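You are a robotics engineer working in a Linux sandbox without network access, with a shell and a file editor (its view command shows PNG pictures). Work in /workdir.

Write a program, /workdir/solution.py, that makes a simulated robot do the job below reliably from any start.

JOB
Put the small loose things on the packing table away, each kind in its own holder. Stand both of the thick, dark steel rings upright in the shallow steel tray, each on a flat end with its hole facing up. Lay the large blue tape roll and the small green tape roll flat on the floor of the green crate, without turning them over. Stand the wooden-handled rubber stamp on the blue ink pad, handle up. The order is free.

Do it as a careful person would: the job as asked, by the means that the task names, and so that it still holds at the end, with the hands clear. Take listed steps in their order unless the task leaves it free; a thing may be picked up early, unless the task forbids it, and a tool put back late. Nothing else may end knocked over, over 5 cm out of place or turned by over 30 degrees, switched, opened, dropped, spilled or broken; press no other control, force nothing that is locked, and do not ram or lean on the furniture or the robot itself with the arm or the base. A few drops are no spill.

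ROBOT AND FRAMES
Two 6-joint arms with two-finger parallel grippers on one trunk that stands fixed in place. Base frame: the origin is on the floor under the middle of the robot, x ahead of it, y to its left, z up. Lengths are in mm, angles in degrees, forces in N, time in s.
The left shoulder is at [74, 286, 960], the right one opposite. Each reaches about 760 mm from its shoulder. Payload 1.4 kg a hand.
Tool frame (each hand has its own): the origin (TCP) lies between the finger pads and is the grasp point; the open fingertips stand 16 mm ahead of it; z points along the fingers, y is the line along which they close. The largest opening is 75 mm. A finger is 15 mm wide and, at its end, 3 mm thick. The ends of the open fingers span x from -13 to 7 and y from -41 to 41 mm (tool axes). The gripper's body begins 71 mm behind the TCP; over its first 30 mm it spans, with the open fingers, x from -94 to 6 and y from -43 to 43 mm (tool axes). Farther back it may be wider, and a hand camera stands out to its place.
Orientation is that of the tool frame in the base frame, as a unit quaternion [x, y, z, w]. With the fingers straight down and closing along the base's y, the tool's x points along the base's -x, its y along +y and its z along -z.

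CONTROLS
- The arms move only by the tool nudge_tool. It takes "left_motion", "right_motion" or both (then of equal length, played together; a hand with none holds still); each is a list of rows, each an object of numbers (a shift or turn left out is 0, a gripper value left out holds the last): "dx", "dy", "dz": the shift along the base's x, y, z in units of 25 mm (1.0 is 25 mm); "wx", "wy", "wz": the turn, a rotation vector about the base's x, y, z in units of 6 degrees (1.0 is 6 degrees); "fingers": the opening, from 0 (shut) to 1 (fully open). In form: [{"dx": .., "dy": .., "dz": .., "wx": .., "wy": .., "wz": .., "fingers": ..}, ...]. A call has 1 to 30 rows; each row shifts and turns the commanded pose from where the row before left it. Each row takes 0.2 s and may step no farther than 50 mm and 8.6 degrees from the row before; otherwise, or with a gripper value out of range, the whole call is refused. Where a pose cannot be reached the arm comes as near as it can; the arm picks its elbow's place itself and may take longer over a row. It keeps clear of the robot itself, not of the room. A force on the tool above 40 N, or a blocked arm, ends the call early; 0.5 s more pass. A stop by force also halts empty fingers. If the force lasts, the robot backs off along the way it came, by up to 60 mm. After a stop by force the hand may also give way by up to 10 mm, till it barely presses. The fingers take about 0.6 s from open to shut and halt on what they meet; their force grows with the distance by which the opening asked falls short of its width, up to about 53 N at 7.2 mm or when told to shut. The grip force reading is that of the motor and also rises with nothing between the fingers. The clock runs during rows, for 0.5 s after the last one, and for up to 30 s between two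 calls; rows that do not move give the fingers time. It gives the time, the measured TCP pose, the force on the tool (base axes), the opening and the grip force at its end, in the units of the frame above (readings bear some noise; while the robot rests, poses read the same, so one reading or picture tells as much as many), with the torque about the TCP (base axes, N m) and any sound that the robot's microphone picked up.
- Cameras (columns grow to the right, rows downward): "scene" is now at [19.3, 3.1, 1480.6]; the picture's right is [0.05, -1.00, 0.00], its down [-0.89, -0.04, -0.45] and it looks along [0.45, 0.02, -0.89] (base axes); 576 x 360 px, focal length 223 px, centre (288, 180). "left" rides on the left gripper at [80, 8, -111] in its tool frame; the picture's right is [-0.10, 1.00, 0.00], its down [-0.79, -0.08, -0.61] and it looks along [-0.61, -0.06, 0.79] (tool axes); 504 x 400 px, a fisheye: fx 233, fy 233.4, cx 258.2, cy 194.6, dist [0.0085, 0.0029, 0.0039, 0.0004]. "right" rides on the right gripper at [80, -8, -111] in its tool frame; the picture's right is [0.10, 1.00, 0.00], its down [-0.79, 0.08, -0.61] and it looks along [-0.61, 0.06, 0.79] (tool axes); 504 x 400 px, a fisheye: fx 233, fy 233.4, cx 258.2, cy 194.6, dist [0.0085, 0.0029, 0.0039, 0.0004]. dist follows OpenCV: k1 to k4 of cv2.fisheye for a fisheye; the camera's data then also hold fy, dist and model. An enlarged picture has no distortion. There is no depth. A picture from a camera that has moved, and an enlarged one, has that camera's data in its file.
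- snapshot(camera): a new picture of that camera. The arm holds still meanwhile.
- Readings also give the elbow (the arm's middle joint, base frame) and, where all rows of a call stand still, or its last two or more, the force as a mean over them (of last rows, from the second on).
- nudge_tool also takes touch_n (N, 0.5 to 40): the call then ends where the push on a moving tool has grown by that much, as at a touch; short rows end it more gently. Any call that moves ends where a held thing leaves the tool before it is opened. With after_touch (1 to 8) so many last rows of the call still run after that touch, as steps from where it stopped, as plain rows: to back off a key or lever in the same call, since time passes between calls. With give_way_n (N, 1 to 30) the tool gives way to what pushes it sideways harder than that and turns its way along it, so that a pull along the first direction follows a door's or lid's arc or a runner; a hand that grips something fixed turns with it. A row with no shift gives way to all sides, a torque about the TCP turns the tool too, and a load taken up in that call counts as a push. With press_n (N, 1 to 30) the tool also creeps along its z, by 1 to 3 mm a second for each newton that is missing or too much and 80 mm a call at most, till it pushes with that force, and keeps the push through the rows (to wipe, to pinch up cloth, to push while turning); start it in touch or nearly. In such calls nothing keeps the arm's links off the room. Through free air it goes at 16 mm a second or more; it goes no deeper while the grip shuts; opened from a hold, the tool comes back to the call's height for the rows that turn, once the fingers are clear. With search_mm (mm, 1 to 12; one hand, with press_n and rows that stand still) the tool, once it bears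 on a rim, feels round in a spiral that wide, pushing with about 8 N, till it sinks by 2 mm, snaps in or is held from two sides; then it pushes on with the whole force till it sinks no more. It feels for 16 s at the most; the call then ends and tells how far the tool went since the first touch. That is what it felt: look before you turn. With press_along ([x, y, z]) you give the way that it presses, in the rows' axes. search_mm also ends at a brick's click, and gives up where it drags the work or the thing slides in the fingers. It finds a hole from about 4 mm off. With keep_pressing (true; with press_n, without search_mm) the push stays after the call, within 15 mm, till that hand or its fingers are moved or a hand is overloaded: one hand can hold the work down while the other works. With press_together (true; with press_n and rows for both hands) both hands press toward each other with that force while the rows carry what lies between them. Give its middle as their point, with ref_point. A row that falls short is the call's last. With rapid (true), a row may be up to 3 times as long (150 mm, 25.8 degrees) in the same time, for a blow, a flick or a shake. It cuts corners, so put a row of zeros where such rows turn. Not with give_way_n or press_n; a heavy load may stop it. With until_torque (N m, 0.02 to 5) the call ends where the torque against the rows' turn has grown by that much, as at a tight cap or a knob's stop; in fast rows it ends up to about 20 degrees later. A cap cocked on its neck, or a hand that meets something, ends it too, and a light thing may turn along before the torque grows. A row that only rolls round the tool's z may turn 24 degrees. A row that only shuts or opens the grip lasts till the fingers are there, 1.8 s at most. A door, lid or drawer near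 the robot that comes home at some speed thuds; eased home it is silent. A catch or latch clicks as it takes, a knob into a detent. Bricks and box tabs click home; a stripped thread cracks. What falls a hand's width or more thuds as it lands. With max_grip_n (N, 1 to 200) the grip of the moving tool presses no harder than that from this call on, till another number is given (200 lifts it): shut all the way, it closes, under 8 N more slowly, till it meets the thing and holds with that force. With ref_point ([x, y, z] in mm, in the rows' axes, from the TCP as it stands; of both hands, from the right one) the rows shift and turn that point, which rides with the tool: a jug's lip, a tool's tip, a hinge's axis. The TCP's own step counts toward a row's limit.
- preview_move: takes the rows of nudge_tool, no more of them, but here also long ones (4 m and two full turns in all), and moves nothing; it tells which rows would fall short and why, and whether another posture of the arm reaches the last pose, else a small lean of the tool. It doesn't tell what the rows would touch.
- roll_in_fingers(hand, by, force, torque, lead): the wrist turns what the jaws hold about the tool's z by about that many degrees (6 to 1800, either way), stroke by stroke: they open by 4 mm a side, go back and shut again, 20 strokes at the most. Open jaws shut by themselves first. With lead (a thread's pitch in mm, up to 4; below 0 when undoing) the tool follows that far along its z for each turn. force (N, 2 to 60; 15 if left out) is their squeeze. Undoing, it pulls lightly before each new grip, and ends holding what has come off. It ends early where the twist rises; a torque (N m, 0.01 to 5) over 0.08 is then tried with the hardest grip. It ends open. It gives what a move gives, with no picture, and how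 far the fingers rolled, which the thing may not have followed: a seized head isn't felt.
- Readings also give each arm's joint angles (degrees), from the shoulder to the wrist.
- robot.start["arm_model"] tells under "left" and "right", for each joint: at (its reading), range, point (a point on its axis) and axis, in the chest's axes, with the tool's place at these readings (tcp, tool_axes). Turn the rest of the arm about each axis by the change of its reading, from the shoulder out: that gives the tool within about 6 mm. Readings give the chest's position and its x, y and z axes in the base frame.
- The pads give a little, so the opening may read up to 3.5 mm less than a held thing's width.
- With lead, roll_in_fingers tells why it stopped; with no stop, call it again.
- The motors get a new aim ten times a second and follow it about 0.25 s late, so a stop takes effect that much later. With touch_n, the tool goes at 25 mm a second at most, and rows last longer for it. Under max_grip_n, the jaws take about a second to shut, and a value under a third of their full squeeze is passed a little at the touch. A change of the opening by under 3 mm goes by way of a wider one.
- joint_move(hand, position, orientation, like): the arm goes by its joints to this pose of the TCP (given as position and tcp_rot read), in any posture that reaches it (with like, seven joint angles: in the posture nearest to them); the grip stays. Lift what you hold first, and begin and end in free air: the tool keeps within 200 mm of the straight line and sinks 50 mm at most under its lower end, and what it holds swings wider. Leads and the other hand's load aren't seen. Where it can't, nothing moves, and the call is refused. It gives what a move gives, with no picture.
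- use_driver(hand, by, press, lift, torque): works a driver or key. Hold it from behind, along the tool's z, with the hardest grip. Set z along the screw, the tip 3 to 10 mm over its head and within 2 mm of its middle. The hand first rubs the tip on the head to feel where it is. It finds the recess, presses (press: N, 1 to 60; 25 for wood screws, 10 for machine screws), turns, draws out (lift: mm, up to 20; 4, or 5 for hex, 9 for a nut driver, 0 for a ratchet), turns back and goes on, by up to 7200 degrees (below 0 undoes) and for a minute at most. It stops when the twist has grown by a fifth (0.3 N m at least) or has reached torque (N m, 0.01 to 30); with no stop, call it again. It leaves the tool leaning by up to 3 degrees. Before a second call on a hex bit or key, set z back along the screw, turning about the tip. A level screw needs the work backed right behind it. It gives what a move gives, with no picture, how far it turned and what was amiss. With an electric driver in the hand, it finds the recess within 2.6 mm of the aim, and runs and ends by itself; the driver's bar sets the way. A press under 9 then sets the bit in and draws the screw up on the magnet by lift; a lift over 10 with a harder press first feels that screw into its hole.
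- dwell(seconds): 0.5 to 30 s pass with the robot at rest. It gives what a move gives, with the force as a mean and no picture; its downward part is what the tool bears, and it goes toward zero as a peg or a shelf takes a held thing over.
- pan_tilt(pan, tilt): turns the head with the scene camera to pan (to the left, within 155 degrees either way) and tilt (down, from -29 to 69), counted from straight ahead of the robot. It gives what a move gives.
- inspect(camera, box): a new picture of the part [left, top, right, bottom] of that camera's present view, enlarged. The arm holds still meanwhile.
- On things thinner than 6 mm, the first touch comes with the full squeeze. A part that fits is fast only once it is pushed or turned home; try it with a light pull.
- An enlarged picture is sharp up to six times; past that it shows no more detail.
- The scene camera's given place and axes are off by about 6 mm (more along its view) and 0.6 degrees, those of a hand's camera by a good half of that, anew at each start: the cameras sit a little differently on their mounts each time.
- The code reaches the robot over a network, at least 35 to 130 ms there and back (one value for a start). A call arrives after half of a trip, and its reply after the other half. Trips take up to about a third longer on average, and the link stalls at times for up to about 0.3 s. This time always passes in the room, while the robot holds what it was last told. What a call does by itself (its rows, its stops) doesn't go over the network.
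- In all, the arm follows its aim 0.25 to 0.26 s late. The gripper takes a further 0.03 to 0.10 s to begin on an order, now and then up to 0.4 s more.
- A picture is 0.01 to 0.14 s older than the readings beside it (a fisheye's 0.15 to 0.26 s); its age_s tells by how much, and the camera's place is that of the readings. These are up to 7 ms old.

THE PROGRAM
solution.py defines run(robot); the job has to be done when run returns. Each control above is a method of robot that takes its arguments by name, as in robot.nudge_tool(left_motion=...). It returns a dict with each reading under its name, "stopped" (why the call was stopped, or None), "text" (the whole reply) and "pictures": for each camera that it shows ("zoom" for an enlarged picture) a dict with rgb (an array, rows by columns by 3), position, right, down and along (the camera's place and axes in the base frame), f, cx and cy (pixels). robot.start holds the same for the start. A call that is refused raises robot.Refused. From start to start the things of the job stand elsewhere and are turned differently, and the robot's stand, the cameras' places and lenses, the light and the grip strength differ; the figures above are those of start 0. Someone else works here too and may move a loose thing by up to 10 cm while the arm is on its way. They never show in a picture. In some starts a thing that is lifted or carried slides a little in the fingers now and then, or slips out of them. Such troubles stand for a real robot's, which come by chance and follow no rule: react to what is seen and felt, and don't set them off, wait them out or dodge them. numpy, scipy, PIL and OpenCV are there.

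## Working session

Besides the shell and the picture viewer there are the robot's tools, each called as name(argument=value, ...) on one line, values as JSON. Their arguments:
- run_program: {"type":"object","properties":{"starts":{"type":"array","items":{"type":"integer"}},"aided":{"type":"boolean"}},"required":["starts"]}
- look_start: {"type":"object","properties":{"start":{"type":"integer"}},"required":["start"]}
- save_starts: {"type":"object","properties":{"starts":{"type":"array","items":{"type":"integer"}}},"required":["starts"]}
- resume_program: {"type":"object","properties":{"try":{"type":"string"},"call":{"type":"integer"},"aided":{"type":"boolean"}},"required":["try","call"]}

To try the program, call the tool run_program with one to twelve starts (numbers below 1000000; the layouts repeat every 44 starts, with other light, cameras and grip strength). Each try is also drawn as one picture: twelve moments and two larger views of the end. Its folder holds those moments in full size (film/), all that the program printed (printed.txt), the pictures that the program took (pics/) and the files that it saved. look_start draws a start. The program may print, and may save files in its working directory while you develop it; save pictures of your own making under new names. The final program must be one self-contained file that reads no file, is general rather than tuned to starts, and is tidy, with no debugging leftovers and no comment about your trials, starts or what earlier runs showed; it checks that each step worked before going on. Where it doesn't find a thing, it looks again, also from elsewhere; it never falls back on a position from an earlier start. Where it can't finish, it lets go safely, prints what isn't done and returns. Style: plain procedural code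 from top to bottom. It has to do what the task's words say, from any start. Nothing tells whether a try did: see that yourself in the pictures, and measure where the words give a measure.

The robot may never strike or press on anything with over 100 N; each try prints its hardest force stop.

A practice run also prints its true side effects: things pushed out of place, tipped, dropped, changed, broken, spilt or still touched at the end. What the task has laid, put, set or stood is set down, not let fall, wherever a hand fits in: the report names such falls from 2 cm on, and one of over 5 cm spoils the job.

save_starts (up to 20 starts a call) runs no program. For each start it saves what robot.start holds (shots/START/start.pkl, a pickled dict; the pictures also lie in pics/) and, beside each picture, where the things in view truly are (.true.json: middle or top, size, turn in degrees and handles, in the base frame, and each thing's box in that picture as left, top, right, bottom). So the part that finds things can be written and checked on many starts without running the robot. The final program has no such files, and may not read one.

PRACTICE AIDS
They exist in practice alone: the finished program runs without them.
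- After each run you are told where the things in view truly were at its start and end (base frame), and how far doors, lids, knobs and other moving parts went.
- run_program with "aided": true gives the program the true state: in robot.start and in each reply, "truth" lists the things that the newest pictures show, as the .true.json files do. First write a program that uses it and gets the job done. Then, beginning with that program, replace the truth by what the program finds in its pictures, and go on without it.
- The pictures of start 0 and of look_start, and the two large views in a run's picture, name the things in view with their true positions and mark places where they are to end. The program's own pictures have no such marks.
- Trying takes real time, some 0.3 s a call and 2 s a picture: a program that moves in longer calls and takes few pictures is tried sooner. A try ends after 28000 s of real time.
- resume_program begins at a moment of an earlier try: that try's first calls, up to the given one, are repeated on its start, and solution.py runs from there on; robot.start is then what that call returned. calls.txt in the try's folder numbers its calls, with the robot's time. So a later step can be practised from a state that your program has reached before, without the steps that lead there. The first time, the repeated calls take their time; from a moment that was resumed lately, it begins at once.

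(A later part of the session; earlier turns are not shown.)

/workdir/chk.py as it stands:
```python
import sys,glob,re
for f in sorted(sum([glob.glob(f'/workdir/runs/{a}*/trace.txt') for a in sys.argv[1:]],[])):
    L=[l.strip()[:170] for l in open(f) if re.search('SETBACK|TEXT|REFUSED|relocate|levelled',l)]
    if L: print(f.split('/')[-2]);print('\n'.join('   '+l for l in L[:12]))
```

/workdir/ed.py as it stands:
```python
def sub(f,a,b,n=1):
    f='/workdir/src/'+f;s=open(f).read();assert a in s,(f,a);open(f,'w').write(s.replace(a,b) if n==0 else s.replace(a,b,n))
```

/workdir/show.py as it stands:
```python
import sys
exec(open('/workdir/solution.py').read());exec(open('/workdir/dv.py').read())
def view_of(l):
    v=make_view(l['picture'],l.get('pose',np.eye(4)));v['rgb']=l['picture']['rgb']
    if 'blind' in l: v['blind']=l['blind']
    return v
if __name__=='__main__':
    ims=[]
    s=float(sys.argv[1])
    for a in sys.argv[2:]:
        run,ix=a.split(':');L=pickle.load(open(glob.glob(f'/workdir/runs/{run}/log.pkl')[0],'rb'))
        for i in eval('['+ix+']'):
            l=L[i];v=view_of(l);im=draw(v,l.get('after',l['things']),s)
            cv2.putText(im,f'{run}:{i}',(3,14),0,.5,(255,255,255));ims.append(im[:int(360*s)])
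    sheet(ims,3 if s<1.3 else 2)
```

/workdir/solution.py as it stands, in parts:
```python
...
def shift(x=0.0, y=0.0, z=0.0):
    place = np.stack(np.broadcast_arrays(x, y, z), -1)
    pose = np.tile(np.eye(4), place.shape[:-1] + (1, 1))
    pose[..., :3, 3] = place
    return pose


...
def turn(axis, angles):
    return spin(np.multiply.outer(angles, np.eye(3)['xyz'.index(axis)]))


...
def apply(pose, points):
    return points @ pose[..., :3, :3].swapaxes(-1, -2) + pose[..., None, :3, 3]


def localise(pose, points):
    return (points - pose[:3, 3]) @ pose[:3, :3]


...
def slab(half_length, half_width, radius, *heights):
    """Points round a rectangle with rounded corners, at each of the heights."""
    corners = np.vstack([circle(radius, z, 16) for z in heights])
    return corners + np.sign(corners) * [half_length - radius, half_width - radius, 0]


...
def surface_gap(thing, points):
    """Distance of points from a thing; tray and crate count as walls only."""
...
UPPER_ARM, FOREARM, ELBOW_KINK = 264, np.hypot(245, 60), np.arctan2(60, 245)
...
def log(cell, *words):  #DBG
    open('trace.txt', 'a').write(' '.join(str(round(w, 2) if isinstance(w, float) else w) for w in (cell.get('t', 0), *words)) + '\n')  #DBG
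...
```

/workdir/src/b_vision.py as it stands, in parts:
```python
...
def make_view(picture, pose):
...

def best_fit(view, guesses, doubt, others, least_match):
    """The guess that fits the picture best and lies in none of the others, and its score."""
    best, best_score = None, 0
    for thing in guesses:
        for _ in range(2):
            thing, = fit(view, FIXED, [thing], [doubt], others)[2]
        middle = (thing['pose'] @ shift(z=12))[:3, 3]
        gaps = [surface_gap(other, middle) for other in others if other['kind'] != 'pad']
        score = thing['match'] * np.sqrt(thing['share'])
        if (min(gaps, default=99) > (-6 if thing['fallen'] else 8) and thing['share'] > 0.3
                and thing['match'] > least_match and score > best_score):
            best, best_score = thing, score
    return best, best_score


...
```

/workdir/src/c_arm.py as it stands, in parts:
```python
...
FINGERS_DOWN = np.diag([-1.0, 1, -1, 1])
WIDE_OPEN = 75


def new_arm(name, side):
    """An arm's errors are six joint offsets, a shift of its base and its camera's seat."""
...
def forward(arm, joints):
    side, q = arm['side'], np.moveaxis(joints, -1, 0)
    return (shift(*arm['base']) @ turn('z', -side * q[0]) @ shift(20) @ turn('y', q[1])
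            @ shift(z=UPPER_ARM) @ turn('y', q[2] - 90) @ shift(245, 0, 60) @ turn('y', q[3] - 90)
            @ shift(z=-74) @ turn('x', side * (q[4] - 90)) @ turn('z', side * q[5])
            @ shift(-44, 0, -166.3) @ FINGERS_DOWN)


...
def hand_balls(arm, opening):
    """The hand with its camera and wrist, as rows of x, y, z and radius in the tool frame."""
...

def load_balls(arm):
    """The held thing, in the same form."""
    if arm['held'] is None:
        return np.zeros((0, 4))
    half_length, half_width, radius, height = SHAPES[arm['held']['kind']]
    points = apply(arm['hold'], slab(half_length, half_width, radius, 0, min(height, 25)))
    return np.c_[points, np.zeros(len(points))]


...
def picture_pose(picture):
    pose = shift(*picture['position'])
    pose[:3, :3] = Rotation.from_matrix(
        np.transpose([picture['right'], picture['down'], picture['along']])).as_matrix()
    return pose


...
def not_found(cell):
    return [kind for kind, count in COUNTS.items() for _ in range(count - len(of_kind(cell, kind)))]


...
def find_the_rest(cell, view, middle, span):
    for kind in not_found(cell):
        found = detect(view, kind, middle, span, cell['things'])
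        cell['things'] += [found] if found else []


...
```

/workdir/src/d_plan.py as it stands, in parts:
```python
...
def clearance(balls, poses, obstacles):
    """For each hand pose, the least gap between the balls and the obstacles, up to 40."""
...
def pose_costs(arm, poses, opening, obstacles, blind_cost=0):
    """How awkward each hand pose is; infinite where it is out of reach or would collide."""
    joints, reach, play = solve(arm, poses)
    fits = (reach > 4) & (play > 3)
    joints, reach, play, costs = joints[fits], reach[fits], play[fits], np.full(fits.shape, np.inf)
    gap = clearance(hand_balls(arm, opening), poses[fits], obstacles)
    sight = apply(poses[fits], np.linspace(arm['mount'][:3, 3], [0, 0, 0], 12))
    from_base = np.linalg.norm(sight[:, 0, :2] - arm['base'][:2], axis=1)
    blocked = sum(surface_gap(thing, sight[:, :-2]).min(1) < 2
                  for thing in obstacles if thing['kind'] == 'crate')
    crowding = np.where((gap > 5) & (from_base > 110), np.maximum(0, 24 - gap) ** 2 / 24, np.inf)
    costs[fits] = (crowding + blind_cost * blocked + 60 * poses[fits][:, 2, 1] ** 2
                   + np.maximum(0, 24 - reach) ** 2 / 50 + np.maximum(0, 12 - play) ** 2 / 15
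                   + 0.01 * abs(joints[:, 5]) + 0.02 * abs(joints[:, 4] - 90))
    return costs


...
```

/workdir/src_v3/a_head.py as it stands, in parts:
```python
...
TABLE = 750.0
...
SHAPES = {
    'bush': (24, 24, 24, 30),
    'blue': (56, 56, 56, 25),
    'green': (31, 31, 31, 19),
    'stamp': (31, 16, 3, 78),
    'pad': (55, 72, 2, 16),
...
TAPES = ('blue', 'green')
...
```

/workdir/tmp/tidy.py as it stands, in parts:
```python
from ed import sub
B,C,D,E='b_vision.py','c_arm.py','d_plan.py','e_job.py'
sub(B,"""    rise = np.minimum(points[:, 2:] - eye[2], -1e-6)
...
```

run_program(starts=[653535,244301,753141,654136,704024,458270,690907,395328,419808,677954,582389,211448])

```text
start 653535: the program ran to its end; ended at 358 s after 197 calls; force stops 0; side effects: none; picture: runs/027_start653535/film.png
truly, at the start (base frame, mm): steel bush middle [392.0, -386.0, 765.0], turned -140.0 degrees; steel tray top [633.0, -416.0, 753.0], turned -164.0 degrees; steel bush middle [474.0, -391.0, 765.0], turned 106.0 degrees; masking tape middle [400.0, -181.0, 762.0], turned 81.0 degrees; insulating tape middle [427.0, 54.0, 759.0], turned -93.0 degrees; rubber stamp middle [394.0, 147.0, 789.0], turned 132.0 degrees; ink pad top [543.0, 163.0, 764.0], turned -132.0 degrees; steel tray middle [633.0, -416.0, 762.0], turned -164.0 degrees; bright green crate middle [615.0, -148.0, 815.0], turned -98.0 degrees; ink pad middle [570.0, 139.0, 758.0], turned -132.0 degrees
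truly, at the end (base frame, mm): steel bush middle [661.0, -409.0, 769.0], turned -89.0 degrees; steel tray top [633.0, -416.0, 753.0], turned -164.0 degrees; steel bush middle [590.0, -430.0, 769.0], turned 129.0 degrees; masking tape middle [584.0, -210.0, 771.0], turned 172.0 degrees; insulating tape middle [625.0, -78.0, 768.0], turned -53.0 degrees; rubber stamp middle [548.0, 164.0, 803.0], turned -132.0 degrees; ink pad top [543.0, 163.0, 764.0], turned -132.0 degrees
Setback: the blue tape roll has been moved
Everything is put away.

start 244301: the program ran to its end; ended at 402 s after 203 calls; force stops 0; side effects: none; picture: runs/027_start244301/film.png
truly, at the start (base frame, mm): steel bush middle [320.0, -310.0, 765.0], turned 83.0 degrees; steel tray top [609.0, -315.0, 753.0], turned 117.0 degrees; steel bush middle [317.0, -174.0, 765.0], turned -98.0 degrees; masking tape middle [358.0, 18.0, 762.0], turned 78.0 degrees; bright green crate top [643.0, -7.0, 759.0], turned -38.0 degrees; insulating tape middle [373.0, 226.0, 759.0], turned -75.0 degrees; rubber stamp middle [425.0, 320.0, 789.0], turned 114.0 degrees; ink pad top [575.0, 270.0, 764.0], turned -48.0 degrees; bright green crate middle [643.0, -7.0, 815.0], turned -38.0 degrees; ink pad middle [602.0, 294.0, 758.0], turned -48.0 degrees; steel tray middle [609.0, -315.0, 762.0], turned 117.0 degrees
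truly, at the end (base frame, mm): steel bush middle [622.0, -341.0, 769.0], turned -164.0 degrees; steel tray top [609.0, -315.0, 753.0], turned 117.0 degrees; steel bush middle [589.0, -271.0, 769.0], turned -171.0 degrees; masking tape middle [606.0, 18.0, 771.0], turned -100.0 degrees; bright green crate top [639.0, -13.0, 759.0], turned -39.0 degrees; insulating tape middle [693.0, -59.0, 768.0], turned -144.0 degrees; rubber stamp middle [577.0, 269.0, 803.0], turned 132.0 degrees; ink pad top [575.0, 270.0, 764.0], turned -48.0 degrees
Setback: the green tape roll has been moved
Everything is put away.

start 753141: the program ran to its end; ended at 251 s after 138 calls; force stops 0; side effects: none; picture: runs/027_start753141/film.png
truly, at the start (base frame, mm): steel bush middle [334.0, -339.0, 765.0], turned -13.0 degrees; steel tray top [576.0, -376.0, 753.0], turned 40.0 degrees; steel bush middle [337.0, -253.0, 765.0], turned -25.0 degrees; masking tape middle [340.0, -81.0, 762.0], turned 9.0 degrees; insulating tape middle [338.0, 46.0, 759.0], turned -123.0 degrees; rubber stamp middle [373.0, 286.0, 789.0], turned 80.0 degrees; ink pad top [481.0, 158.0, 764.0], turned -105.0 degrees; bright green crate middle [570.0, -86.0, 815.0], turned -90.0 degrees; ink pad middle [516.0, 149.0, 758.0], turned -105.0 degrees; steel tray middle [576.0, -376.0, 762.0], turned 40.0 degrees
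truly, at the end (base frame, mm): steel bush middle [547.0, -403.0, 769.0], turned 46.0 degrees; steel tray top [576.0, -376.0, 753.0], turned 40.0 degrees; steel bush middle [601.0, -357.0, 769.0], turned -16.0 degrees; masking tape middle [552.0, -23.0, 771.0], turned 25.0 degrees; insulating tape middle [527.0, -134.0, 768.0], turned -174.0 degrees; rubber stamp middle [481.0, 157.0, 803.0], turned 75.0 degrees; ink pad top [481.0, 158.0, 764.0], turned -105.0 degrees
Everything is put away.

start 654136: the program ran to its end; ended at 320 s after 172 calls; force stops 0; side effects: none; picture: runs/027_start654136/film.png
truly, at the start (base frame, mm): steel bush middle [299.0, -347.0, 765.0], turned -63.0 degrees; steel tray top [458.0, -399.0, 753.0], turned 174.0 degrees; steel bush middle [360.0, -246.0, 765.0], turned -146.0 degrees; masking tape middle [314.0, -111.0, 762.0], turned 153.0 degrees; insulating tape middle [289.0, 35.0, 759.0], turned 148.0 degrees; rubber stamp middle [427.0, 151.0, 789.0], turned 126.0 degrees; steel tray middle [458.0, -399.0, 762.0], turned 174.0 degrees; bright green crate middle [625.0, -139.0, 815.0], turned 158.0 degrees; ink pad middle [613.0, 160.0, 758.0], turned 43.0 degrees
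truly, at the end (base frame, mm): steel bush middle [434.0, -396.0, 769.0], turned -59.0 degrees; steel tray top [458.0, -399.0, 753.0], turned 174.0 degrees; steel bush middle [504.0, -404.0, 769.0], turned -163.0 degrees; masking tape middle [655.0, -161.0, 771.0], turned -125.0 degrees; bright green crate top [624.0, -146.0, 759.0], turned 157.0 degrees; rubber stamp middle [640.0, 134.0, 803.0], turned 43.0 degrees; ink pad top [638.0, 133.0, 764.0], turned 43.0 degrees; steel tray middle [458.0, -399.0, 762.0], turned 174.0 degrees
Setback: the green tape roll is not to be seen
Everything is put away.

start 704024: the program ran to its end; ended at 250 s after 137 calls; force stops 0; side effects: none; picture: runs/027_start704024/film.png
truly, at the start (base frame, mm): steel bush middle [445.0, -128.0, 765.0], turned -54.0 degrees; steel tray top [601.0, -180.0, 753.0], turned -82.0 degrees; steel bush middle [323.0, -119.0, 765.0], turned -95.0 degrees; masking tape middle [334.0, 114.0, 762.0], turned -5.0 degrees; bright green crate top [594.0, 53.0, 759.0], turned 1.0 degrees; insulating tape middle [335.0, 256.0, 759.0], turned -62.0 degrees; rubber stamp middle [307.0, 418.0, 789.0], turned 104.0 degrees; ink pad top [641.0, 315.0, 764.0], turned -161.0 degrees; bright green crate middle [594.0, 53.0, 815.0], turned 1.0 degrees; ink pad middle [652.0, 281.0, 758.0], turned -161.0 degrees; steel tray middle [601.0, -180.0, 762.0], turned -82.0 degrees
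truly, at the end (base frame, mm): steel bush middle [616.0, -210.0, 769.0], turned -105.0 degrees; steel tray top [601.0, -180.0, 753.0], turned -82.0 degrees; steel bush middle [581.0, -153.0, 769.0], turned -147.0 degrees; masking tape middle [531.0, 35.0, 771.0], turned 22.0 degrees; bright green crate top [594.0, 53.0, 759.0], turned 1.0 degrees; insulating tape middle [638.0, 50.0, 768.0], turned 10.0 degrees; rubber stamp middle [642.0, 313.0, 803.0], turned 21.0 degrees; ink pad top [641.0, 315.0, 764.0], turned -161.0 degrees
Everything is put away.

start 458270: the program ran to its end; ended at 340 s after 185 calls; force stops 0; side effects: none; picture: runs/027_start458270/film.png
truly, at the start (base frame, mm): steel bush middle [346.0, -386.0, 765.0], turned 46.0 degrees; steel tray top [549.0, -359.0, 753.0], turned 46.0 degrees; steel bush middle [386.0, -225.0, 765.0], turned 55.0 degrees; masking tape middle [350.0, -81.0, 762.0], turned -63.0 degrees; bright green crate top [654.0, -46.0, 759.0], turned -25.0 degrees; insulating tape middle [335.0, 53.0, 759.0], turned -9.0 degrees; rubber stamp middle [351.0, 203.0, 789.0], turned -151.0 degrees; ink pad top [518.0, 249.0, 764.0], turned 100.0 degrees; ink pad middle [482.0, 243.0, 758.0], turned 100.0 degrees; steel tray middle [549.0, -359.0, 762.0], turned 46.0 degrees; bright green crate middle [654.0, -46.0, 815.0], turned -25.0 degrees
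truly, at the end (base frame, mm): steel bush middle [580.0, -326.0, 769.0], turned 112.0 degrees; steel tray top [549.0, -359.0, 753.0], turned 46.0 degrees; steel bush middle [530.0, -385.0, 769.0], turned 31.0 degrees; masking tape middle [683.0, -56.0, 771.0], turned 20.0 degrees; bright green crate top [653.0, -45.0, 759.0], turned -25.0 degrees; insulating tape middle [570.0, -9.0, 768.0], turned -93.0 degrees; rubber stamp middle [519.0, 248.0, 803.0], turned -80.0 degrees; ink pad top [518.0, 249.0, 764.0], turned 100.0 degrees
Everything is put away.

start 690907: the program ran to its end; ended at 444 s after 220 calls; force stops 0; side effects: none; picture: runs/027_start690907/film.png
truly, at the start (base frame, mm): steel bush middle [455.0, -425.0, 765.0], turned 54.0 degrees; steel bush middle [467.0, -175.0, 765.0], turned 171.0 degrees; masking tape middle [376.0, -55.0, 762.0], turned 67.0 degrees; insulating tape middle [392.0, 102.0, 759.0], turned -57.0 degrees; rubber stamp middle [447.0, 227.0, 789.0], turned -97.0 degrees; ink pad top [661.0, 249.0, 764.0], turned 63.0 degrees; bright green crate middle [641.0, -50.0, 815.0], turned -90.0 degrees; ink pad middle [628.0, 266.0, 758.0], turned 63.0 degrees
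truly, at the end (base frame, mm): steel bush middle [634.0, -296.0, 769.0], turned 62.0 degrees; steel tray top [678.0, -310.0, 753.0], turned 163.0 degrees; steel bush middle [705.0, -319.0, 769.0], turned 134.0 degrees; masking tape middle [635.0, 5.0, 771.0], turned -18.0 degrees; bright green crate top [636.0, -45.0, 759.0], turned -89.0 degrees; insulating tape middle [638.0, -116.0, 768.0], turned -117.0 degrees; rubber stamp middle [660.0, 249.0, 803.0], turned -117.0 degrees; ink pad top [661.0, 249.0, 764.0], turned 63.0 degrees
Setback: the blue tape roll has been moved
Setback: the blue tape roll has been moved
Everything is put away.

start 395328: the program ran to its end; ended at 313 s after 170 calls; force stops 0; side effects: none; picture: runs/027_start395328/film.png
truly, at the start (base frame, mm): steel bush middle [299.0, -347.0, 765.0], turned -63.0 degrees; steel tray top [458.0, -399.0, 753.0], turned 174.0 degrees; steel bush middle [360.0, -246.0, 765.0], turned -146.0 degrees; masking tape middle [314.0, -111.0, 762.0], turned 153.0 degrees; bright green crate top [625.0, -139.0, 759.0], turned 158.0 degrees; insulating tape middle [289.0, 35.0, 759.0], turned 148.0 degrees; rubber stamp middle [427.0, 151.0, 789.0], turned 126.0 degrees; steel tray middle [458.0, -399.0, 762.0], turned 174.0 degrees; bright green crate middle [625.0, -139.0, 815.0], turned 158.0 degrees; ink pad middle [613.0, 160.0, 758.0], turned 43.0 degrees
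truly, at the end (base frame, mm): steel bush middle [413.0, -396.0, 769.0], turned -59.0 degrees; steel tray top [458.0, -399.0, 753.0], turned 174.0 degrees; steel bush middle [504.0, -404.0, 769.0], turned -162.0 degrees; masking tape middle [655.0, -159.0, 771.0], turned -170.0 degrees; bright green crate top [625.0, -147.0, 759.0], turned 157.0 degrees; rubber stamp middle [639.0, 133.0, 803.0], turned -137.0 degrees; ink pad top [638.0, 133.0, 764.0], turned 43.0 degrees; steel tray middle [458.0, -399.0, 762.0], turned 174.0 degrees
Setback: the blue tape roll is not to be seen
Everything is put away.

start 419808: the program ran to its end; ended at 365 s after 193 calls; force stops 0; side effects: none; picture: runs/027_start419808/film.png
truly, at the start (base frame, mm): steel bush middle [508.0, -336.0, 765.0], turned 104.0 degrees; steel tray top [695.0, -373.0, 753.0], turned -102.0 degrees; steel bush middle [557.0, -178.0, 765.0], turned -170.0 degrees; masking tape middle [450.0, -18.0, 762.0], turned -71.0 degrees; bright green crate top [753.0, -117.0, 759.0], turned 2.0 degrees; insulating tape middle [423.0, 151.0, 759.0], turned -88.0 degrees; rubber stamp middle [566.0, 168.0, 789.0], turned 33.0 degrees; ink pad top [779.0, 187.0, 764.0], turned 34.0 degrees; steel tray middle [695.0, -373.0, 762.0], turned -102.0 degrees; bright green crate middle [753.0, -117.0, 815.0], turned 2.0 degrees
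truly, at the end (base frame, mm): steel bush middle [677.0, -406.0, 769.0], turned 94.0 degrees; steel tray top [695.0, -373.0, 753.0], turned -102.0 degrees; steel bush middle [690.0, -328.0, 769.0], turned 179.0 degrees; masking tape middle [687.0, -95.0, 771.0], turned -89.0 degrees; bright green crate top [750.0, -113.0, 759.0], turned 3.0 degrees; insulating tape middle [796.0, -109.0, 768.0], turned -132.0 degrees; rubber stamp middle [774.0, 187.0, 803.0], turned 34.0 degrees; ink pad top [779.0, 187.0, 764.0], turned 34.0 degrees
Everything is put away.

start 677954: the program ran to its end; ended at 297 s after 154 calls; force stops 0; side effects: none; picture: runs/027_start677954/film.png
truly, at the start (base frame, mm): steel bush middle [406.0, -426.0, 765.0], turned -162.0 degrees; steel tray top [552.0, -399.0, 753.0], turned 1.0 degrees; steel bush middle [327.0, -303.0, 765.0], turned 118.0 degrees; masking tape middle [361.0, -88.0, 762.0], turned 136.0 degrees; insulating tape middle [462.0, 51.0, 759.0], turned 20.0 degrees; rubber stamp middle [316.0, 150.0, 789.0], turned -123.0 degrees; ink pad top [571.0, 179.0, 764.0], turned 2.0 degrees; steel tray middle [552.0, -399.0, 762.0], turned 1.0 degrees; bright green crate middle [570.0, -170.0, 815.0], turned -90.0 degrees; ink pad middle [569.0, 215.0, 758.0], turned 2.0 degrees
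truly, at the end (base frame, mm): steel bush middle [514.0, -402.0, 769.0], turned -167.0 degrees; steel tray top [552.0, -399.0, 753.0], turned 1.0 degrees; steel bush middle [585.0, -400.0, 769.0], turned 115.0 degrees; masking tape middle [570.0, -221.0, 771.0], turned -42.0 degrees; insulating tape middle [573.0, -102.0, 768.0], turned 139.0 degrees; rubber stamp middle [574.0, 177.0, 803.0], turned -178.0 degrees; ink pad top [571.0, 179.0, 764.0], turned 2.0 degrees
Setback: the blue tape roll has been moved
Everything is put away.

start 582389: the program ran to its end; ended at 358 s after 187 calls; force stops 0; side effects: none; picture: runs/027_start582389/film.png
truly, at the start (base frame, mm): steel bush middle [351.0, -396.0, 765.0], turned -43.0 degrees; steel tray top [563.0, -312.0, 753.0], turned -15.0 degrees; steel bush middle [356.0, -168.0, 765.0], turned 123.0 degrees; masking tape middle [390.0, -8.0, 762.0], turned -67.0 degrees; bright green crate top [657.0, 21.0, 759.0], turned -123.0 degrees; insulating tape middle [296.0, 144.0, 759.0], turned 138.0 degrees; rubber stamp middle [293.0, 370.0, 789.0], turned -13.0 degrees; ink pad top [564.0, 350.0, 764.0], turned 164.0 degrees; steel tray middle [563.0, -312.0, 762.0], turned -15.0 degrees; ink pad middle [554.0, 315.0, 758.0], turned 164.0 degrees; bright green crate middle [657.0, 21.0, 815.0], turned -123.0 degrees
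truly, at the end (base frame, mm): steel bush middle [597.0, -321.0, 769.0], turned -37.0 degrees; steel tray top [563.0, -312.0, 753.0], turned -15.0 degrees; steel bush middle [518.0, -301.0, 769.0], turned 97.0 degrees; masking tape middle [675.0, 48.0, 771.0], turned 175.0 degrees; bright green crate top [656.0, 19.0, 759.0], turned -124.0 degrees; insulating tape middle [606.0, -54.0, 768.0], turned 97.0 degrees; rubber stamp middle [571.0, 351.0, 803.0], turned -17.0 degrees; ink pad top [564.0, 350.0, 764.0], turned 164.0 degrees
Setback: the green tape roll is not to be seen
Everything is put away.

start 211448: the program ran to its end; ended at 278 s after 148 calls; force stops 0; side effects: none; picture: runs/027_start211448/film.png
truly, at the start (base frame, mm): steel bush middle [371.0, -323.0, 765.0], turned -150.0 degrees; steel tray top [552.0, -239.0, 753.0], turned -64.0 degrees; steel bush middle [363.0, -159.0, 765.0], turned -169.0 degrees; masking tape middle [368.0, 41.0, 762.0], turned -107.0 degrees; insulating tape middle [392.0, 208.0, 759.0], turned -86.0 degrees; rubber stamp middle [397.0, 293.0, 789.0], turned -85.0 degrees; ink pad top [598.0, 330.0, 764.0], turned 104.0 degrees; steel tray middle [552.0, -239.0, 762.0], turned -64.0 degrees; bright green crate middle [570.0, 69.0, 815.0], turned -90.0 degrees; ink pad middle [563.0, 322.0, 758.0], turned 104.0 degrees
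truly, at the end (base frame, mm): steel bush middle [555.0, -203.0, 769.0], turned -141.0 degrees; steel tray top [552.0, -239.0, 753.0], turned -64.0 degrees; steel bush middle [572.0, -280.0, 769.0], turned 94.0 degrees; masking tape middle [553.0, -1.0, 771.0], turned -143.0 degrees; bright green crate top [570.0, 69.0, 759.0], turned -90.0 degrees; insulating tape middle [529.0, 114.0, 768.0], turned 44.0 degrees; rubber stamp middle [602.0, 330.0, 803.0], turned -76.0 degrees; ink pad top [598.0, 330.0, 764.0], turned 104.0 degrees
Setback: the blue tape roll is not to be seen
Everything is put away.
```

```bash
cd /workdir; python3 chk.py 027; cat > tmp/z.py <<'EOF'
import glob,re,sys,numpy as np
S={}
for f in glob.glob(f'runs/{sys.argv[1]}*/trace.txt'):
    for l in open(f):
        if ' eased ' in l:
            S.setdefault(l.split()[2],[]).append([float(x) for g in re.findall(r'\[(.*?)\]',l) for x in g.split()])
for k,v in S.items():
    v=np.array(v);print(k,len(v));print('  mean',v.mean(0).round(1).tolist());print('  min ',v.min(0).round(1).tolist());print('  max ',v.max(0).round(1).tolist())
EOF
python3 tmp/z.py 027
```

```text
027_start211448
   165.7 relocate blue [370.3  47.7 750. ] 0.83 0.01 None
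   165.7 SETBACK the blue tape roll is not to be seen
027_start244301
   255.4 TEXT 4 ['the right forearm leant on something, up to 4 N'] [ 47.6  32.1 119.5  37.1  99.7 -39.4] [ 48.   33.2 119.9  37.  100.  -38.8]
   256.9 TEXT 4 ['the right forearm leant on something, up to 6 N'] [ 47.7  32.1 119.5  36.9  99.8 -39.2] [ 48.2  33.5 120.   37.2 100.1 -38.6]
   258.3 TEXT 4 ['the right forearm leant on something, up to 6 N'] [ 47.7  32.1 119.5  36.9  99.7 -39.2] [ 48.2  33.8 120.   37.7  99.8 -38.8]
   259.8 TEXT 4 ['the right forearm leant on something, up to 6 N'] [ 47.7  32.1 119.5  36.9  99.7 -39.3] [ 48.3  34.1 120.   37.8 100.1 -38.8]
   261.2 TEXT 3 ['the right forearm leant on something, up to 6 N'] [ 47.7  32.1 119.5  37.  100.  -39.3] [ 48.3  34.1 120.   37.8 100.1 -38.8]
   317.7 relocate green [372.2 223.6 750. ] 1.0 0.0 (array([328.3, 184.4, 749.8]), np.float64(1.0))
   317.7 SETBACK the green tape roll has been moved
027_start395328
   181.7 relocate blue [ 306.9 -116.7  750. ] 0.84 0.0 None
   181.7 SETBACK the blue tape roll is not to be seen
027_start582389
   181.5 levelled 5.03 0.54
   265.5 relocate green [298.6 147.8 750. ] 1.0 0.0 None
   265.5 SETBACK the green tape roll is not to be seen
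027_start653535
   236.3 relocate blue [ 388.7 -389.2  750. ] 0.83 0.0 (array([ 445.7, -409.6,  750.1]), np.float64(1.0))
   236.3 SETBACK the blue tape roll has been moved
027_start654136
   230.4 relocate green [283.   37.9 750. ] 1.0 0.0 None
   230.4 SETBACK the green tape roll is not to be seen
027_start677954
   173.6 relocate blue [363.2 -90.5 750. ] 0.8 0.0 (array([381.3, -29.3, 750. ]), np.float64(0.99))
   173.6 SETBACK the blue tape roll has been moved
027_start690907
   168.8 SETBACK the blue tape roll has been moved
   193.7 relocate blue [372.2 -56.6 750. ] 0.86 0.0 (array([462.9, -76.4, 750.1]), np.float64(1.0))
   193.7 SETBACK the blue tape roll has been moved
stamp 12
  mean [-0.0, -0.2, 0.4, -0.0, 0.2, -0.2, -0.3, 0.0, -0.2, 0.3, -0.0, -0.2]
  min  [-1.6, -1.3, -0.2, -0.5, -1.0, -1.2, -5.3, -0.9, -1.3, -4.4, -0.6, -1.0]
  max  [0.9, 1.0, 1.4, 0.2, 1.2, 0.0, 2.1, 0.5, 0.7, 2.5, 0.9, 1.2]
bush 24
  mean [-0.6, -0.0, -0.2, 0.3, 0.1, 0.2, -1.0, -0.1, 0.1, -1.4, 0.1, 0.1]
  min  [-2.3, -0.9, -1.9, -0.5, -0.8, -0.7, -6.6, -1.3, -0.7, -7.1, -1.3, -0.9]
  max  [0.1, 0.9, 0.8, 2.2, 1.1, 2.8, 5.6, 1.5, 1.2, 2.3, 1.8, 1.1]
blue 18
  mean [-0.3, 0.1, 0.3, 0.1, -0.1, 0.0, -0.6, 0.1, 0.4, -0.0, 0.0, 0.1]
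  min  [-1.6, -1.3, -1.2, -1.2, -0.9, -2.3, -5.9, -2.4, -1.5, -5.6, -2.3, -0.6]
  max  [1.2, 1.2, 1.7, 1.5, 0.7, 1.4, 7.7, 3.1, 2.5, 5.5, 2.7, 1.1]
green 13
  mean [-0.2, -0.1, 0.5, 0.0, -0.0, -0.1, 0.6, -0.1, 0.2, 0.5, 0.1, -0.2]
  min  [-1.1, -1.2, -0.2, -0.8, -0.9, -1.6, -4.7, -5.0, -0.9, -6.8, -1.9, -1.1]
  max  [0.7, 1.3, 0.9, 0.9, 1.0, 0.6, 6.5, 2.0, 0.8, 4.3, 2.9, 0.5]
```

```bash
cd /workdir && awk '$1>225 && $1<275' runs/027_start244301/trace.txt | cut -c1-230; echo; awk '$1>140 && $1<200' runs/027_start690907/trace.txt | cut -c1-230; ls runs/027_start244301/film; grep -l "leant" runs/*/trace.txt
```

```text
228.1 slid 17.8 [-3.1  3.2  1.8 -0.1 -0.5 -0.5] [ 5.2 -1.8  1.2]
232.8 look 28 left [374.3 -30.9 956.5] corr [-1.6  1.1 -1.  -0.3 -0.2 -0.1] cr0.9/1.0 tr0.5/0.8 bl1.0/1.0 bu0.9/1.0 bu0.6/1.0
232.8 crate [-2.6 -5.5  0.   0.   0.   0.6]
232.8 station in place 4.24
232.8 station [0. 0.] 4.24
232.8 CARRY blue crate 9.08
232.8 GRASP blue right [ 283.8 -151.2  771.5] (array([ 47.6,  33. , 119.3,  36.8, 100. , -39.6]), np.float64(202.41410518454467), np.float64(35.65513209351363))
247.9 look 29 right [ 284.2 -152.6  852.7] corr [-0.3 -1.3  1.4  0.1  0.   0.1] cr0.2/1.0 bl0.9/1.0
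250.8 look 30 right [ 282.7 -153.1  803. ] corr [ 0.1  0.2  0.2  0.  -0.   0. ] cr0.2/1.0 bl0.8/1.0
253.8 down [-0.3 -1.4 -2.3  0.2 -0.4  0.1] [-0.6 -0.6  3.5]
253.8 look 31 right [ 284.7 -150.7  774.3] corr [ 0.2 -0.4 -0.6  0.1 -0.1  0. ] cr0.2/1.0 bl0.8/1.0
253.8 error [2.2 0.9 2.8]
255.4 TEXT 4 ['the right forearm leant on something, up to 4 N'] [ 47.6  32.1 119.5  37.1  99.7 -39.4] [ 48.   33.2 119.9  37.  100.  -38.8]
256.9 TEXT 4 ['the right forearm leant on something, up to 6 N'] [ 47.7  32.1 119.5  36.9  99.8 -39.2] [ 48.2  33.5 120.   37.2 100.1 -38.6]
258.3 TEXT 4 ['the right forearm leant on something, up to 6 N'] [ 47.7  32.1 119.5  36.9  99.7 -39.2] [ 48.2  33.8 120.   37.7  99.8 -38.8]
259.8 TEXT 4 ['the right forearm leant on something, up to 6 N'] [ 47.7  32.1 119.5  36.9  99.7 -39.3] [ 48.3  34.1 120.   37.8 100.1 -38.8]
259.8 unsettled [ 1.4  2.7  2.8 -0.5  0.7 -0.2]
261.2 TEXT 3 ['the right forearm leant on something, up to 6 N'] [ 47.7  32.1 119.5  37.  100.  -39.3] [ 48.3  34.1 120.   37.8 100.1 -38.8]
261.2 width 20.4
263.7 place [50.2  0.   9. ] 9.04 1.13
274.0 look 32 right [502.5  30.9 913.7] corr [-0.3 -1.7  3.7  0.5 -0.1 -0.3] cr0.6/1.0 pa0.4/0.9 st0.3/0.6
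274.0 hold 19.8 0.68 1.0 [-4.7  5.4 -1.1 -4.3  0.5  6.3] lean 8.7 [(np.float64(0.63), np.float64(1.0))]

140.3 unsettled [-4.4  0.3 -1.7 -0.  -0.5  0.2]
142.7 look 17 right [ 702.8 -321.3  802. ] corr [ 1.6  0.3  0.9 -0.1  0.1  0. ] cr0.4/0.8 tr0.7/0.5 bu0.9/0.9
142.7 hold 45.8 0.82 0.54 [ 0.4  0.1  0.2  0.6 -1.  -0. ] lean 1.2 [(np.float64(0.65), np.float64(0.53))]
148.1 pressed [0.8 0.3 1.2] [-1.4 -0.3 -0.4] (array([  0.8,  70.8,  50. ,  16.1, 102.5,  11.8]), np.float64(26.300506063871012), np.float64(36.00604191215928))
152.2 eased bush [-1.  -0.6 -0.6] [-0.5  1.1 -0.7] [-4.3 -0.1 -0.1] [ 0.5 -0.1  0.7]
155.0 look 18 right [ 696.6 -320.5  834.7] corr [-0.7 -0.1 -0.4  0.  -0.1  0. ] cr0.5/0.6 tr0.7/0.5 bu0.8/1.0 bu0.9/1.0
155.0 set bush [-0.8 -0.4  0. ] 0.93 0.96
155.0 station in place inf
155.0 station [-149.8    7.7] 8.25
155.0 CARRY blue None 8.08
155.0 GRASP blue right [385.3 -99.1 790.3] (array([ 31.8,  33.3, 106.3,  25.5,  90.4,   0.8]), np.float64(160.79889626131933), np.float64(48.68028493657211))
168.8 look 19 right [385.  -97.3 880. ] corr [-2.6  1.8 -4.3 -0.3 -0.2  0.2] cr0.5/1.0 tr1.0/0.9 bl1.0/1.0 gr1.0/0.9 bu0.9/1.0 bu0.9/1.0
168.8 SETBACK the blue tape roll has been moved
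178.7 survey 20 cr[642.4 -53.4]1.0/1.0 pa[628.4 265.7]0.8/0.9 tr[ 678.1 -314.9]0.9/0.7 bl[370.8 -58.5]1.0/1.0 gr[389.  102.6]1.0/1.0 st[657.3 250.2]1.0/0.9 bu[ 635.9 -301. ]1.0/0.9 bu[ 708.3 -323.8]1.0/0.9
178.7 station in place inf
178.7 station [-149.8    7.7] 8.24
178.7 CARRY blue None 8.01
178.7 GRASP blue right [ 390.6 -101.3  770.5] (array([ 30.9,  37.4, 106. ,  22.5,  90.2,  -0.2]), np.float64(158.59523092902288), np.float64(48.95817898550382))
191.0 look 21 right [ 388.7 -103.3  853.2] corr [ 0.6  0.7  1.5  0.1 -0.   0. ] cr0.4/0.9 tr1.0/0.9 bl1.0/1.0 gr1.0/0.8 bu0.9/1.0 bu0.8/1.0
193.7 relocate blue [372.2 -56.6 750. ] 0.86 0.0 (array([462.9, -76.4, 750.1]), np.float64(1.0))
193.7 look 22 right [393.7 -98.9 802.2] corr [-0.2  0.3  0.7 -0.   0.1 -0.1] cr0.4/0.9 tr0.7/0.8 bl0.6/1.0 gr1.0/0.7 bu0.8/1.0 bu0.8/1.0
193.7 SETBACK the blue tape roll has been moved
00_0s.png
01_23s.png
02_48s.png
03_70s.png
04_92s.png
05_120s.png
06_148s.png
07_196s.png
08_230s.png
09_285s.png
10_335s.png
11_402s.png
runs/027_start244301/trace.txt
```

```bash
cd /workdir && python3 -c "
from PIL import Image
a=[Image.open('runs/027_start244301/film/'+n) for n in ('08_230s.png','05_120s.png')]
print(a[0].size)
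w,h=a[0].size
im=Image.new('RGB',(2*w,h));im.paste(a[0],(0,0));im.paste(a[1],(w,0));im.save('tmp/g.png')"; awk '$1>196 && $1<229' runs/027_start244301/trace.txt | cut -c1-230; grep -n "^1[0-9][0-9] 25[0-9]\|^1[0-9][0-9] 26" runs/027_start244301/calls.txt
```

```text
(640, 400)
203.3 pressed [ 1.3 -1.9  1.9] [ 0.  -1.2  3.6] (array([52.8, 61.4, 59. , 46.7, 88.7,  1.8]), np.float64(41.50312691714993), np.float64(41.30727828770695))
206.4 eased blue [0.7 0.2 0.9] [ 0.2  0.2 -0. ] [ 0.4 -0.5  0.3] [ 0.2 -0.6  0.2]
209.2 look 24 left [ 362.6 -115.5  835.8] corr [-0.2 -0.7  1.5 -0.3 -0.1  0.3] cr0.6/1.0 tr0.1/0.9 bl0.9/1.0
209.2 set blue [ 1.  -0.1  0. ] 0.93 1.0
209.2 SLIDE [643.8 -10.3] 142.01 [494.5 -11.3] 2.03 [ 87.7  94.  121.5]
209.2 GRASP crate left [516.8 -30.4 871.5] (array([34.3, 54.2, 51.9, 46.1, 86. , -3.6]), np.float64(29.705295240361863), np.float64(37.871640861313246))
214.7 look 25 left [513.2 -30.6 959.6] corr [-0.9 -2.2 -3.1  0.2 -0.5  0.1] cr0.9/1.0 tr0.9/0.6 bl0.3/1.0 bu0.9/0.9 bu0.9/1.0
217.4 look 26 left [517.8 -32.4 915.6] corr [ 0.6 -0.4  0.2  0.   0.   0. ] cr0.8/1.0 tr0.7/0.6 bl0.3/1.0 bu0.9/1.0 bu0.6/1.0
221.8 down [-1.8 -1.  -0.7 -0.  -0.7  0.1] [ 2.6 -1.3  1.7]
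221.8 look 27 left [519.  -31.9 872.6] corr [ 0.2 -0.   0.4  0.   0.  -0. ] cr0.8/1.0 tr0.5/0.8 bl0.3/1.0 bu0.4/1.0 bu0.1/0.4
221.8 error [ 0.6 -1.7  1.1]
223.5 width 17.8
228.1 slid 17.8 [-3.1  3.2  1.8 -0.1 -0.5 -0.5] [ 5.2 -1.8  1.2]
123:123 250.8 s nudge_tool
124:124 250.9 s snapshot
125:125 253.8 s nudge_tool
126:126 253.9 s snapshot
127:127 255.4 s nudge_tool
128:128 256.9 s nudge_tool
129:129 258.3 s nudge_tool
130:130 259.8 s nudge_tool
131:131 261.2 s nudge_tool
132:132 263.7 s nudge_tool
```

View /workdir/tmp/g.png

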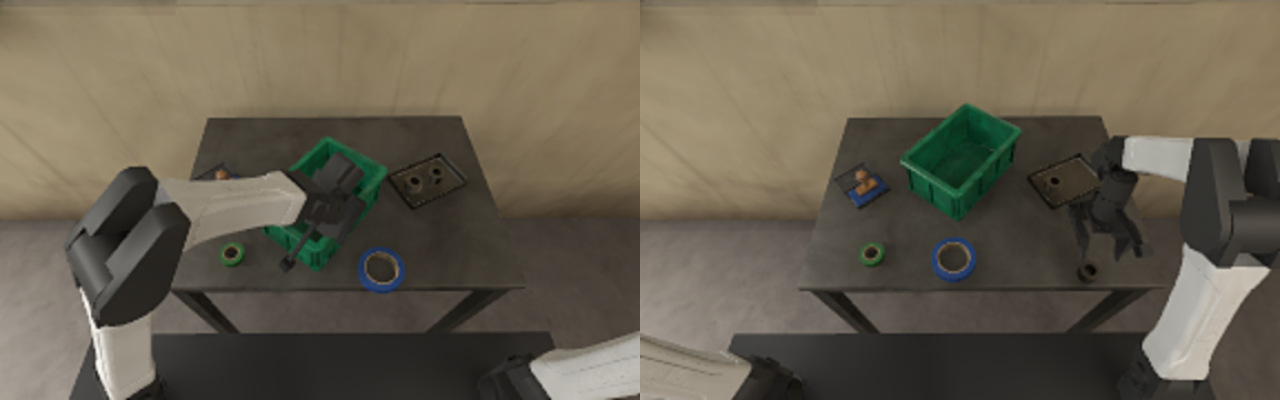

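```bash
cd /workdir && cat > tmp/w.py <<'EOF'
import pickle,glob,numpy as np
exec(open('/workdir/solution.py').read())
def wrist(arm,joints):
    side, q = arm['side'], np.moveaxis(joints, -1, 0)
    return (shift(*arm['base']) @ turn('z', -side * q[0]) @ shift(20) @ turn('y', q[1])
            @ shift(z=UPPER_ARM) @ turn('y', q[2] - 90) @ shift(245, 0, 60) @ turn('y', q[3] - 90)
            @ shift(z=-74))
L=pickle.load(open('runs/027_start244301/log.pkl','rb'))
l=L[31];arm=l['arm'];cr=[t for t in l['after'] if t['kind']=='crate'][0]
W=shift(*arm['errors'][6:9])@wrist(arm,arm['joints']+arm['errors'][:6])
print(W[:3,3],W[:3,0])
for x in range(-20,100,10): print(x,surface_gap(cr,apply(W,np.array([[x,0,0.]]))))
rim=apply(cr['pose'],slab(150,103,16,130));p=localise(W,rim);print(p[np.argsort(np.linalg.norm(p,axis=1))[:4]])
# all looks: least gap of motor axis points
R=[]
for f in glob.glob('runs/02[15-7]*/log.pkl'):
    for i,l in enumerate(pickle.load(open(f,'rb'))):
        arm=l['arm']
        if arm is None or 'after' not in l: continue
        cr=[t for t in l['after'] if t['kind']=='crate']
        if not cr: continue
        W=shift(*arm['errors'][6:9])@wrist(arm,arm['joints']+arm['errors'][:6])
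        g=surface_gap(cr[0],apply(W,np.array([[0,0,0.],[30,0,0],[60,0,0],[-30,0,0]])))
        R.append((g.min(),f,i,g))
for r in sorted(R,key=lambda r:r[0])[:12]: print(r[1:])
EOF
OMP_NUM_THREADS=1 python3 tmp/w.py
```

```text
[280.8 -66.2 923.5] [ 0.7  0.7 -0.2]
-20 [108.3]
-10 [98.6]
0 [89.1]
10 [79.7]
20 [70.5]
30 [61.5]
40 [52.9]
50 [44.8]
60 [37.7]
70 [32.1]
80 [29.]
90 [27.2]
[[ 84.5   5.4 -28.6]
 [ 86.4  11.4 -28.3]
 [ 90.4  16.1 -27.5]
 [ 95.9  18.9 -26.5]]
('runs/027_start244301/log.pkl', 31, array([ 89.1,  61.5,  37.7, 117.9]))
('runs/025_start657199/log.pkl', 31, array([ 96.3,  72. ,  51.6, 122.3]))
('runs/026_start425275/log.pkl', 25, array([ 93.9,  71.4,  53.5, 118.5]))
('runs/027_start677954/log.pkl', 24, array([ 97.9,  74.9,  55. , 122.2]))
('runs/025_start608313/log.pkl', 34, array([102.8,  78.3,  56.5, 128.5]))
('runs/025_start80530/log.pkl', 31, array([ 90.3,  74.5,  59.2, 106.5]))
('runs/027_start458270/log.pkl', 31, array([ 95.1,  78.7,  62.5, 111.6]))
('runs/027_start244301/log.pkl', 30, array([107.3,  83.4,  64.7, 133.7]))
('runs/021_start446191/log.pkl', 21, array([103.2,  82.1,  66.6, 125.6]))
('runs/025_start482032/log.pkl', 27, array([ 94.8, 122.3, 136.2,  67.4]))
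('runs/027_start677954/log.pkl', 20, array([104.6,  83.4,  67.6, 128.5]))
('runs/027_start211448/log.pkl', 30, array([110. ,  86.9,  67.9, 135.1]))
```

```bash
cd /workdir && cat > tmp/e.py <<'EOF'
from ed import sub
sub('c_arm.py','''def load_balls(arm):''','''def motor_pose(arm, poses, joints):
    """The frame of the wrist motor, which sticks out from the arm whatever the hand's roll."""
    return poses @ shift(-44, 0, -166.3) @ turn('z', arm['side'] * joints[..., 5])


def load_balls(arm):''')
sub('c_arm.py','''WIDE_OPEN = 75
''','''WIDE_OPEN = 75
MOTOR_BALLS = np.array([[-40, 0, 0, 30], [-72, 0, 0, 33]], float)
''')
sub('d_plan.py','''    gap = clearance(hand_balls(arm, opening), poses[fits], obstacles)
''','''    gap = np.minimum(clearance(hand_balls(arm, opening), poses[fits], obstacles),
                     clearance(MOTOR_BALLS, motor_pose(arm, poses[fits], joints), obstacles))
''')
sub('b_vision.py','''        gaps = [surface_gap(other, middle) for other in others if other['kind'] != 'pad']
        score = thing['match'] * np.sqrt(thing['share'])
        if (min(gaps, default=99) > (-6 if thing['fallen'] else 8) and thing['share'] > 0.3
                and thing['match'] > least_match and score > best_score):
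            best, best_score = thing, score
''','''        score = thing['match'] * np.sqrt(thing['share'])
        if (thing['share'] > 0.3 and thing['match'] > least_match and score > best_score
                and can_lie(thing, others)):
            best, best_score = thing, score
''')
sub('b_vision.py','''        middle = (thing['pose'] @ shift(z=12))[:3, 3]
''','')
sub('b_vision.py','''def best_fit(view, guesses, doubt, others, least_match):
    """The guess that fits the picture best and lies in none of the others, and its score."""
''','''def can_lie(thing, others):
    """Whether a thing lies in none of the others and, if it has fallen, rests against one."""
    middle = (thing['pose'] @ shift(z=12))[:3, 3]
    if thing['fallen']:
        gap = min((surface_gap(other, middle) for other in others), default=np.inf)
        return -6 < gap < SHAPES[thing['kind']][0] + 12
    return all(surface_gap(other, middle) > 8 for other in others if other['kind'] != 'pad')


def best_fit(view, guesses, doubt, others, least_match):
    """The possible guess that fits the picture best, and its score."""
''')
EOF
PYTHONPATH=. python3 tmp/e.py && python3 build.py; cat >> tmp/w.py <<'EOF'
for a in (new_arm('left',1),new_arm('right',-1)):
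    q=np.array([30,40,80,50,70,-55.])
    print(apply(wrist(a,q),np.array([[72,0,0.]])),apply(motor_pose(a,forward(a,q),q),MOTOR_BALLS[1:,:3]))
EOF
OMP_NUM_THREADS=1 python3 tmp/w.py | tail -2; cat t11.py; head -8 runs/027_start690907/trace.txt | cut -c1-250; grep -h "survey.*'F'" runs/02[1256]*/trace.txt runs/027*/trace.txt | cut -c1-250
```

```text
1605 lines
[[ 506.5   42.2 1031.3]] [[ 506.5   42.2 1031.3]]
[[ 506.5  -42.2 1031.3]] [[ 506.5  -42.2 1031.3]]
import sys
exec(open('/workdir/show.py').read().split("if __name__")[0])
kind=sys.argv[1];ims=[]
for a in sys.argv[2:]:
    run,ix=a.split(':');L=pickle.load(open(glob.glob(f'/workdir/runs/{run}/log.pkl')[0],'rb'))
    for i in eval('['+ix+']'):
        l=L[i];v=view_of(l);oth=[t for t in l['after'] if t['kind']!=kind]
        cr=[t for t in oth if t['kind']=='crate'][0]
        mid,span=(np.array([560,0,TABLE]),(300,520)) if l['arm'] is None else (cr['pose'][:3,3],(200,200))
        t0=time.time();f=detect(v,kind,mid,span,oth)
        print(run,i,f and (f['pose'][:3,3],f['pose'][:3,2]*10,round(lean(f['pose']),1),f['fallen'],round(f['match'],2),round(f['share'],2)),round(time.time()-t0,1))
        im=draw(v,[f] if f else [],1.5,oth);ims.append(im[:540])
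sheet(ims,3)
5.5 seat right [-1.8 -3.9 -2.7  0.1 -0.   0.1] 1.0
16.0 seat left [ 0.6 -3.1  2.2  0.   0.   0. ] 1.0
21.8 survey 0 cr[640.1 -52. ]1.0/1.0 pa[626.4 265.2]1.0/1.0 tr[ 679.6 -312.8]0.9/0.8 bl('F', np.float64(770.0), np.float64(1.0))[366.  -56.3]1.0/1.0 gr[390.5 100.1]1.0/1.0 st[445.1 226.5]1.0/0.9 bu[ 454.8 -429.9]1.0/1.0 bu[ 466.5 -178.4]1.0/1.0
21.8 CARRY stamp pad 1.38
21.8 GRASP stamp left [443.8 226.6 808.1] (array([ 11.7,  20. , 128.5,  -3.4,  93.2,   4.6]), np.float64(237.8796531628501), np.float64(26.45211630456228))
41.5 look 1 left [444.1 225.9 899.5] corr [-1.1 -1.  -5.8 -1.1 -1.8  1.8] cr0.8/1.0 pa1.0/1.0 tr0.1/0.9 bl0.2/0.5 gr0.8/1.0 st1.0/1.0 bu0.9/1.0
44.5 look 2 left [442.7 223.5 850.8] corr [ 0.6 -1.5 -0.1  0.   0.1  0.2] cr0.6/1.0 pa0.7/0.9 tr0.1/0.9 bl0.2/0.1 gr1.0/1.0 st1.0/1.0 bu0.8/1.0
48.7 down [-0.4  0.3 -0.1 -0.1 -0.1 -0.1] [-0.1  0.1  1.2]
21.8 survey 0 cr[640.1 -52. ]1.0/1.0 pa[626.4 265.2]1.0/1.0 tr[ 679.6 -312.8]0.9/0.8 bl('F', np.float64(770.0), np.float64(1.0))[366.  -56.3]1.0/1.0 gr[390.5 100.1]1.0/1.0 st[445.1 226.5]1.0/0.9 bu[ 454.8 -429.9]1.0/1.0 bu[ 466.5 -178.4]1.0/1.0
```

```bash
cd /workdir && cat > tmp/v.py <<'EOF'
import sys
exec(open('/workdir/show.py').read().split("if __name__")[0])
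from multiprocessing import Pool
def one(f):
    l=pickle.load(open(f,'rb'))[0];v=make_view(l['picture'],picture_pose(l['picture']))
    cell={'things':[]};find_the_rest(cell,v,np.array([560,0,TABLE]),(300,520))
    return f.split('/')[1],not_found(cell),' '.join(f"{t['kind'][:2]}{'F' if t['fallen'] else ''}{t['match']:.2f}" for t in cell['things']),min(t['match'] for t in cell['things'] if t['kind'] in TAPES)
with Pool(8) as p: R=p.map(one,sorted(glob.glob('runs/02[0125-7]*/log.pkl')))
print(len(R))
for r in sorted(R,key=lambda r:r[3])[:8]: print(r)
print([r for r in R if r[1]])
EOF
OMP_NUM_THREADS=1 python3 tmp/v.py; nproc
```

```text
61
('026_start626766', [], 'cr1.00 pa0.97 tr0.84 bl1.00 gr0.94 st0.91 bu0.96 bu0.91', np.float64(0.9444444444444444))
('027_start395328', [], 'cr0.70 pa0.90 tr0.77 bl1.00 gr0.96 st0.88 bu0.93 bu0.93', np.float64(0.9583333333333334))
('021_start214860', [], 'cr0.80 pa0.90 tr0.71 bl1.00 gr0.97 st0.88 bu0.95 bu0.93', np.float64(0.9722222222222222))
('025_start188481', [], 'cr0.98 pa1.00 tr0.79 bl1.00 gr0.97 st0.92 bu0.93 bu0.93', np.float64(0.9722222222222222))
('025_start856566', [], 'cr0.99 pa0.97 tr0.68 bl1.00 gr0.97 st0.72 bu0.96 bu0.95', np.float64(0.9722222222222222))
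('020_start256115', [], 'cr0.63 pa1.00 tr0.92 bl0.98 gr1.00 st0.95 bu0.96 bu0.95', np.float64(0.9772727272727273))
('026_start215402', [], 'cr0.93 pa0.92 tr0.94 bl0.98 gr1.00 st0.98 bu0.95 bu0.93', np.float64(0.9772727272727273))
('020_start132996', [], 'cr0.86 pa0.96 tr0.66 bl1.00 gr0.99 st0.75 bu0.93 bu0.89', np.float64(0.9861111111111112))
[('027_start690907', ['blue'], 'cr0.48 pa0.93 tr0.75 gr1.00 st0.85 bu0.98 bu0.93', np.float64(1.0))]
2
```

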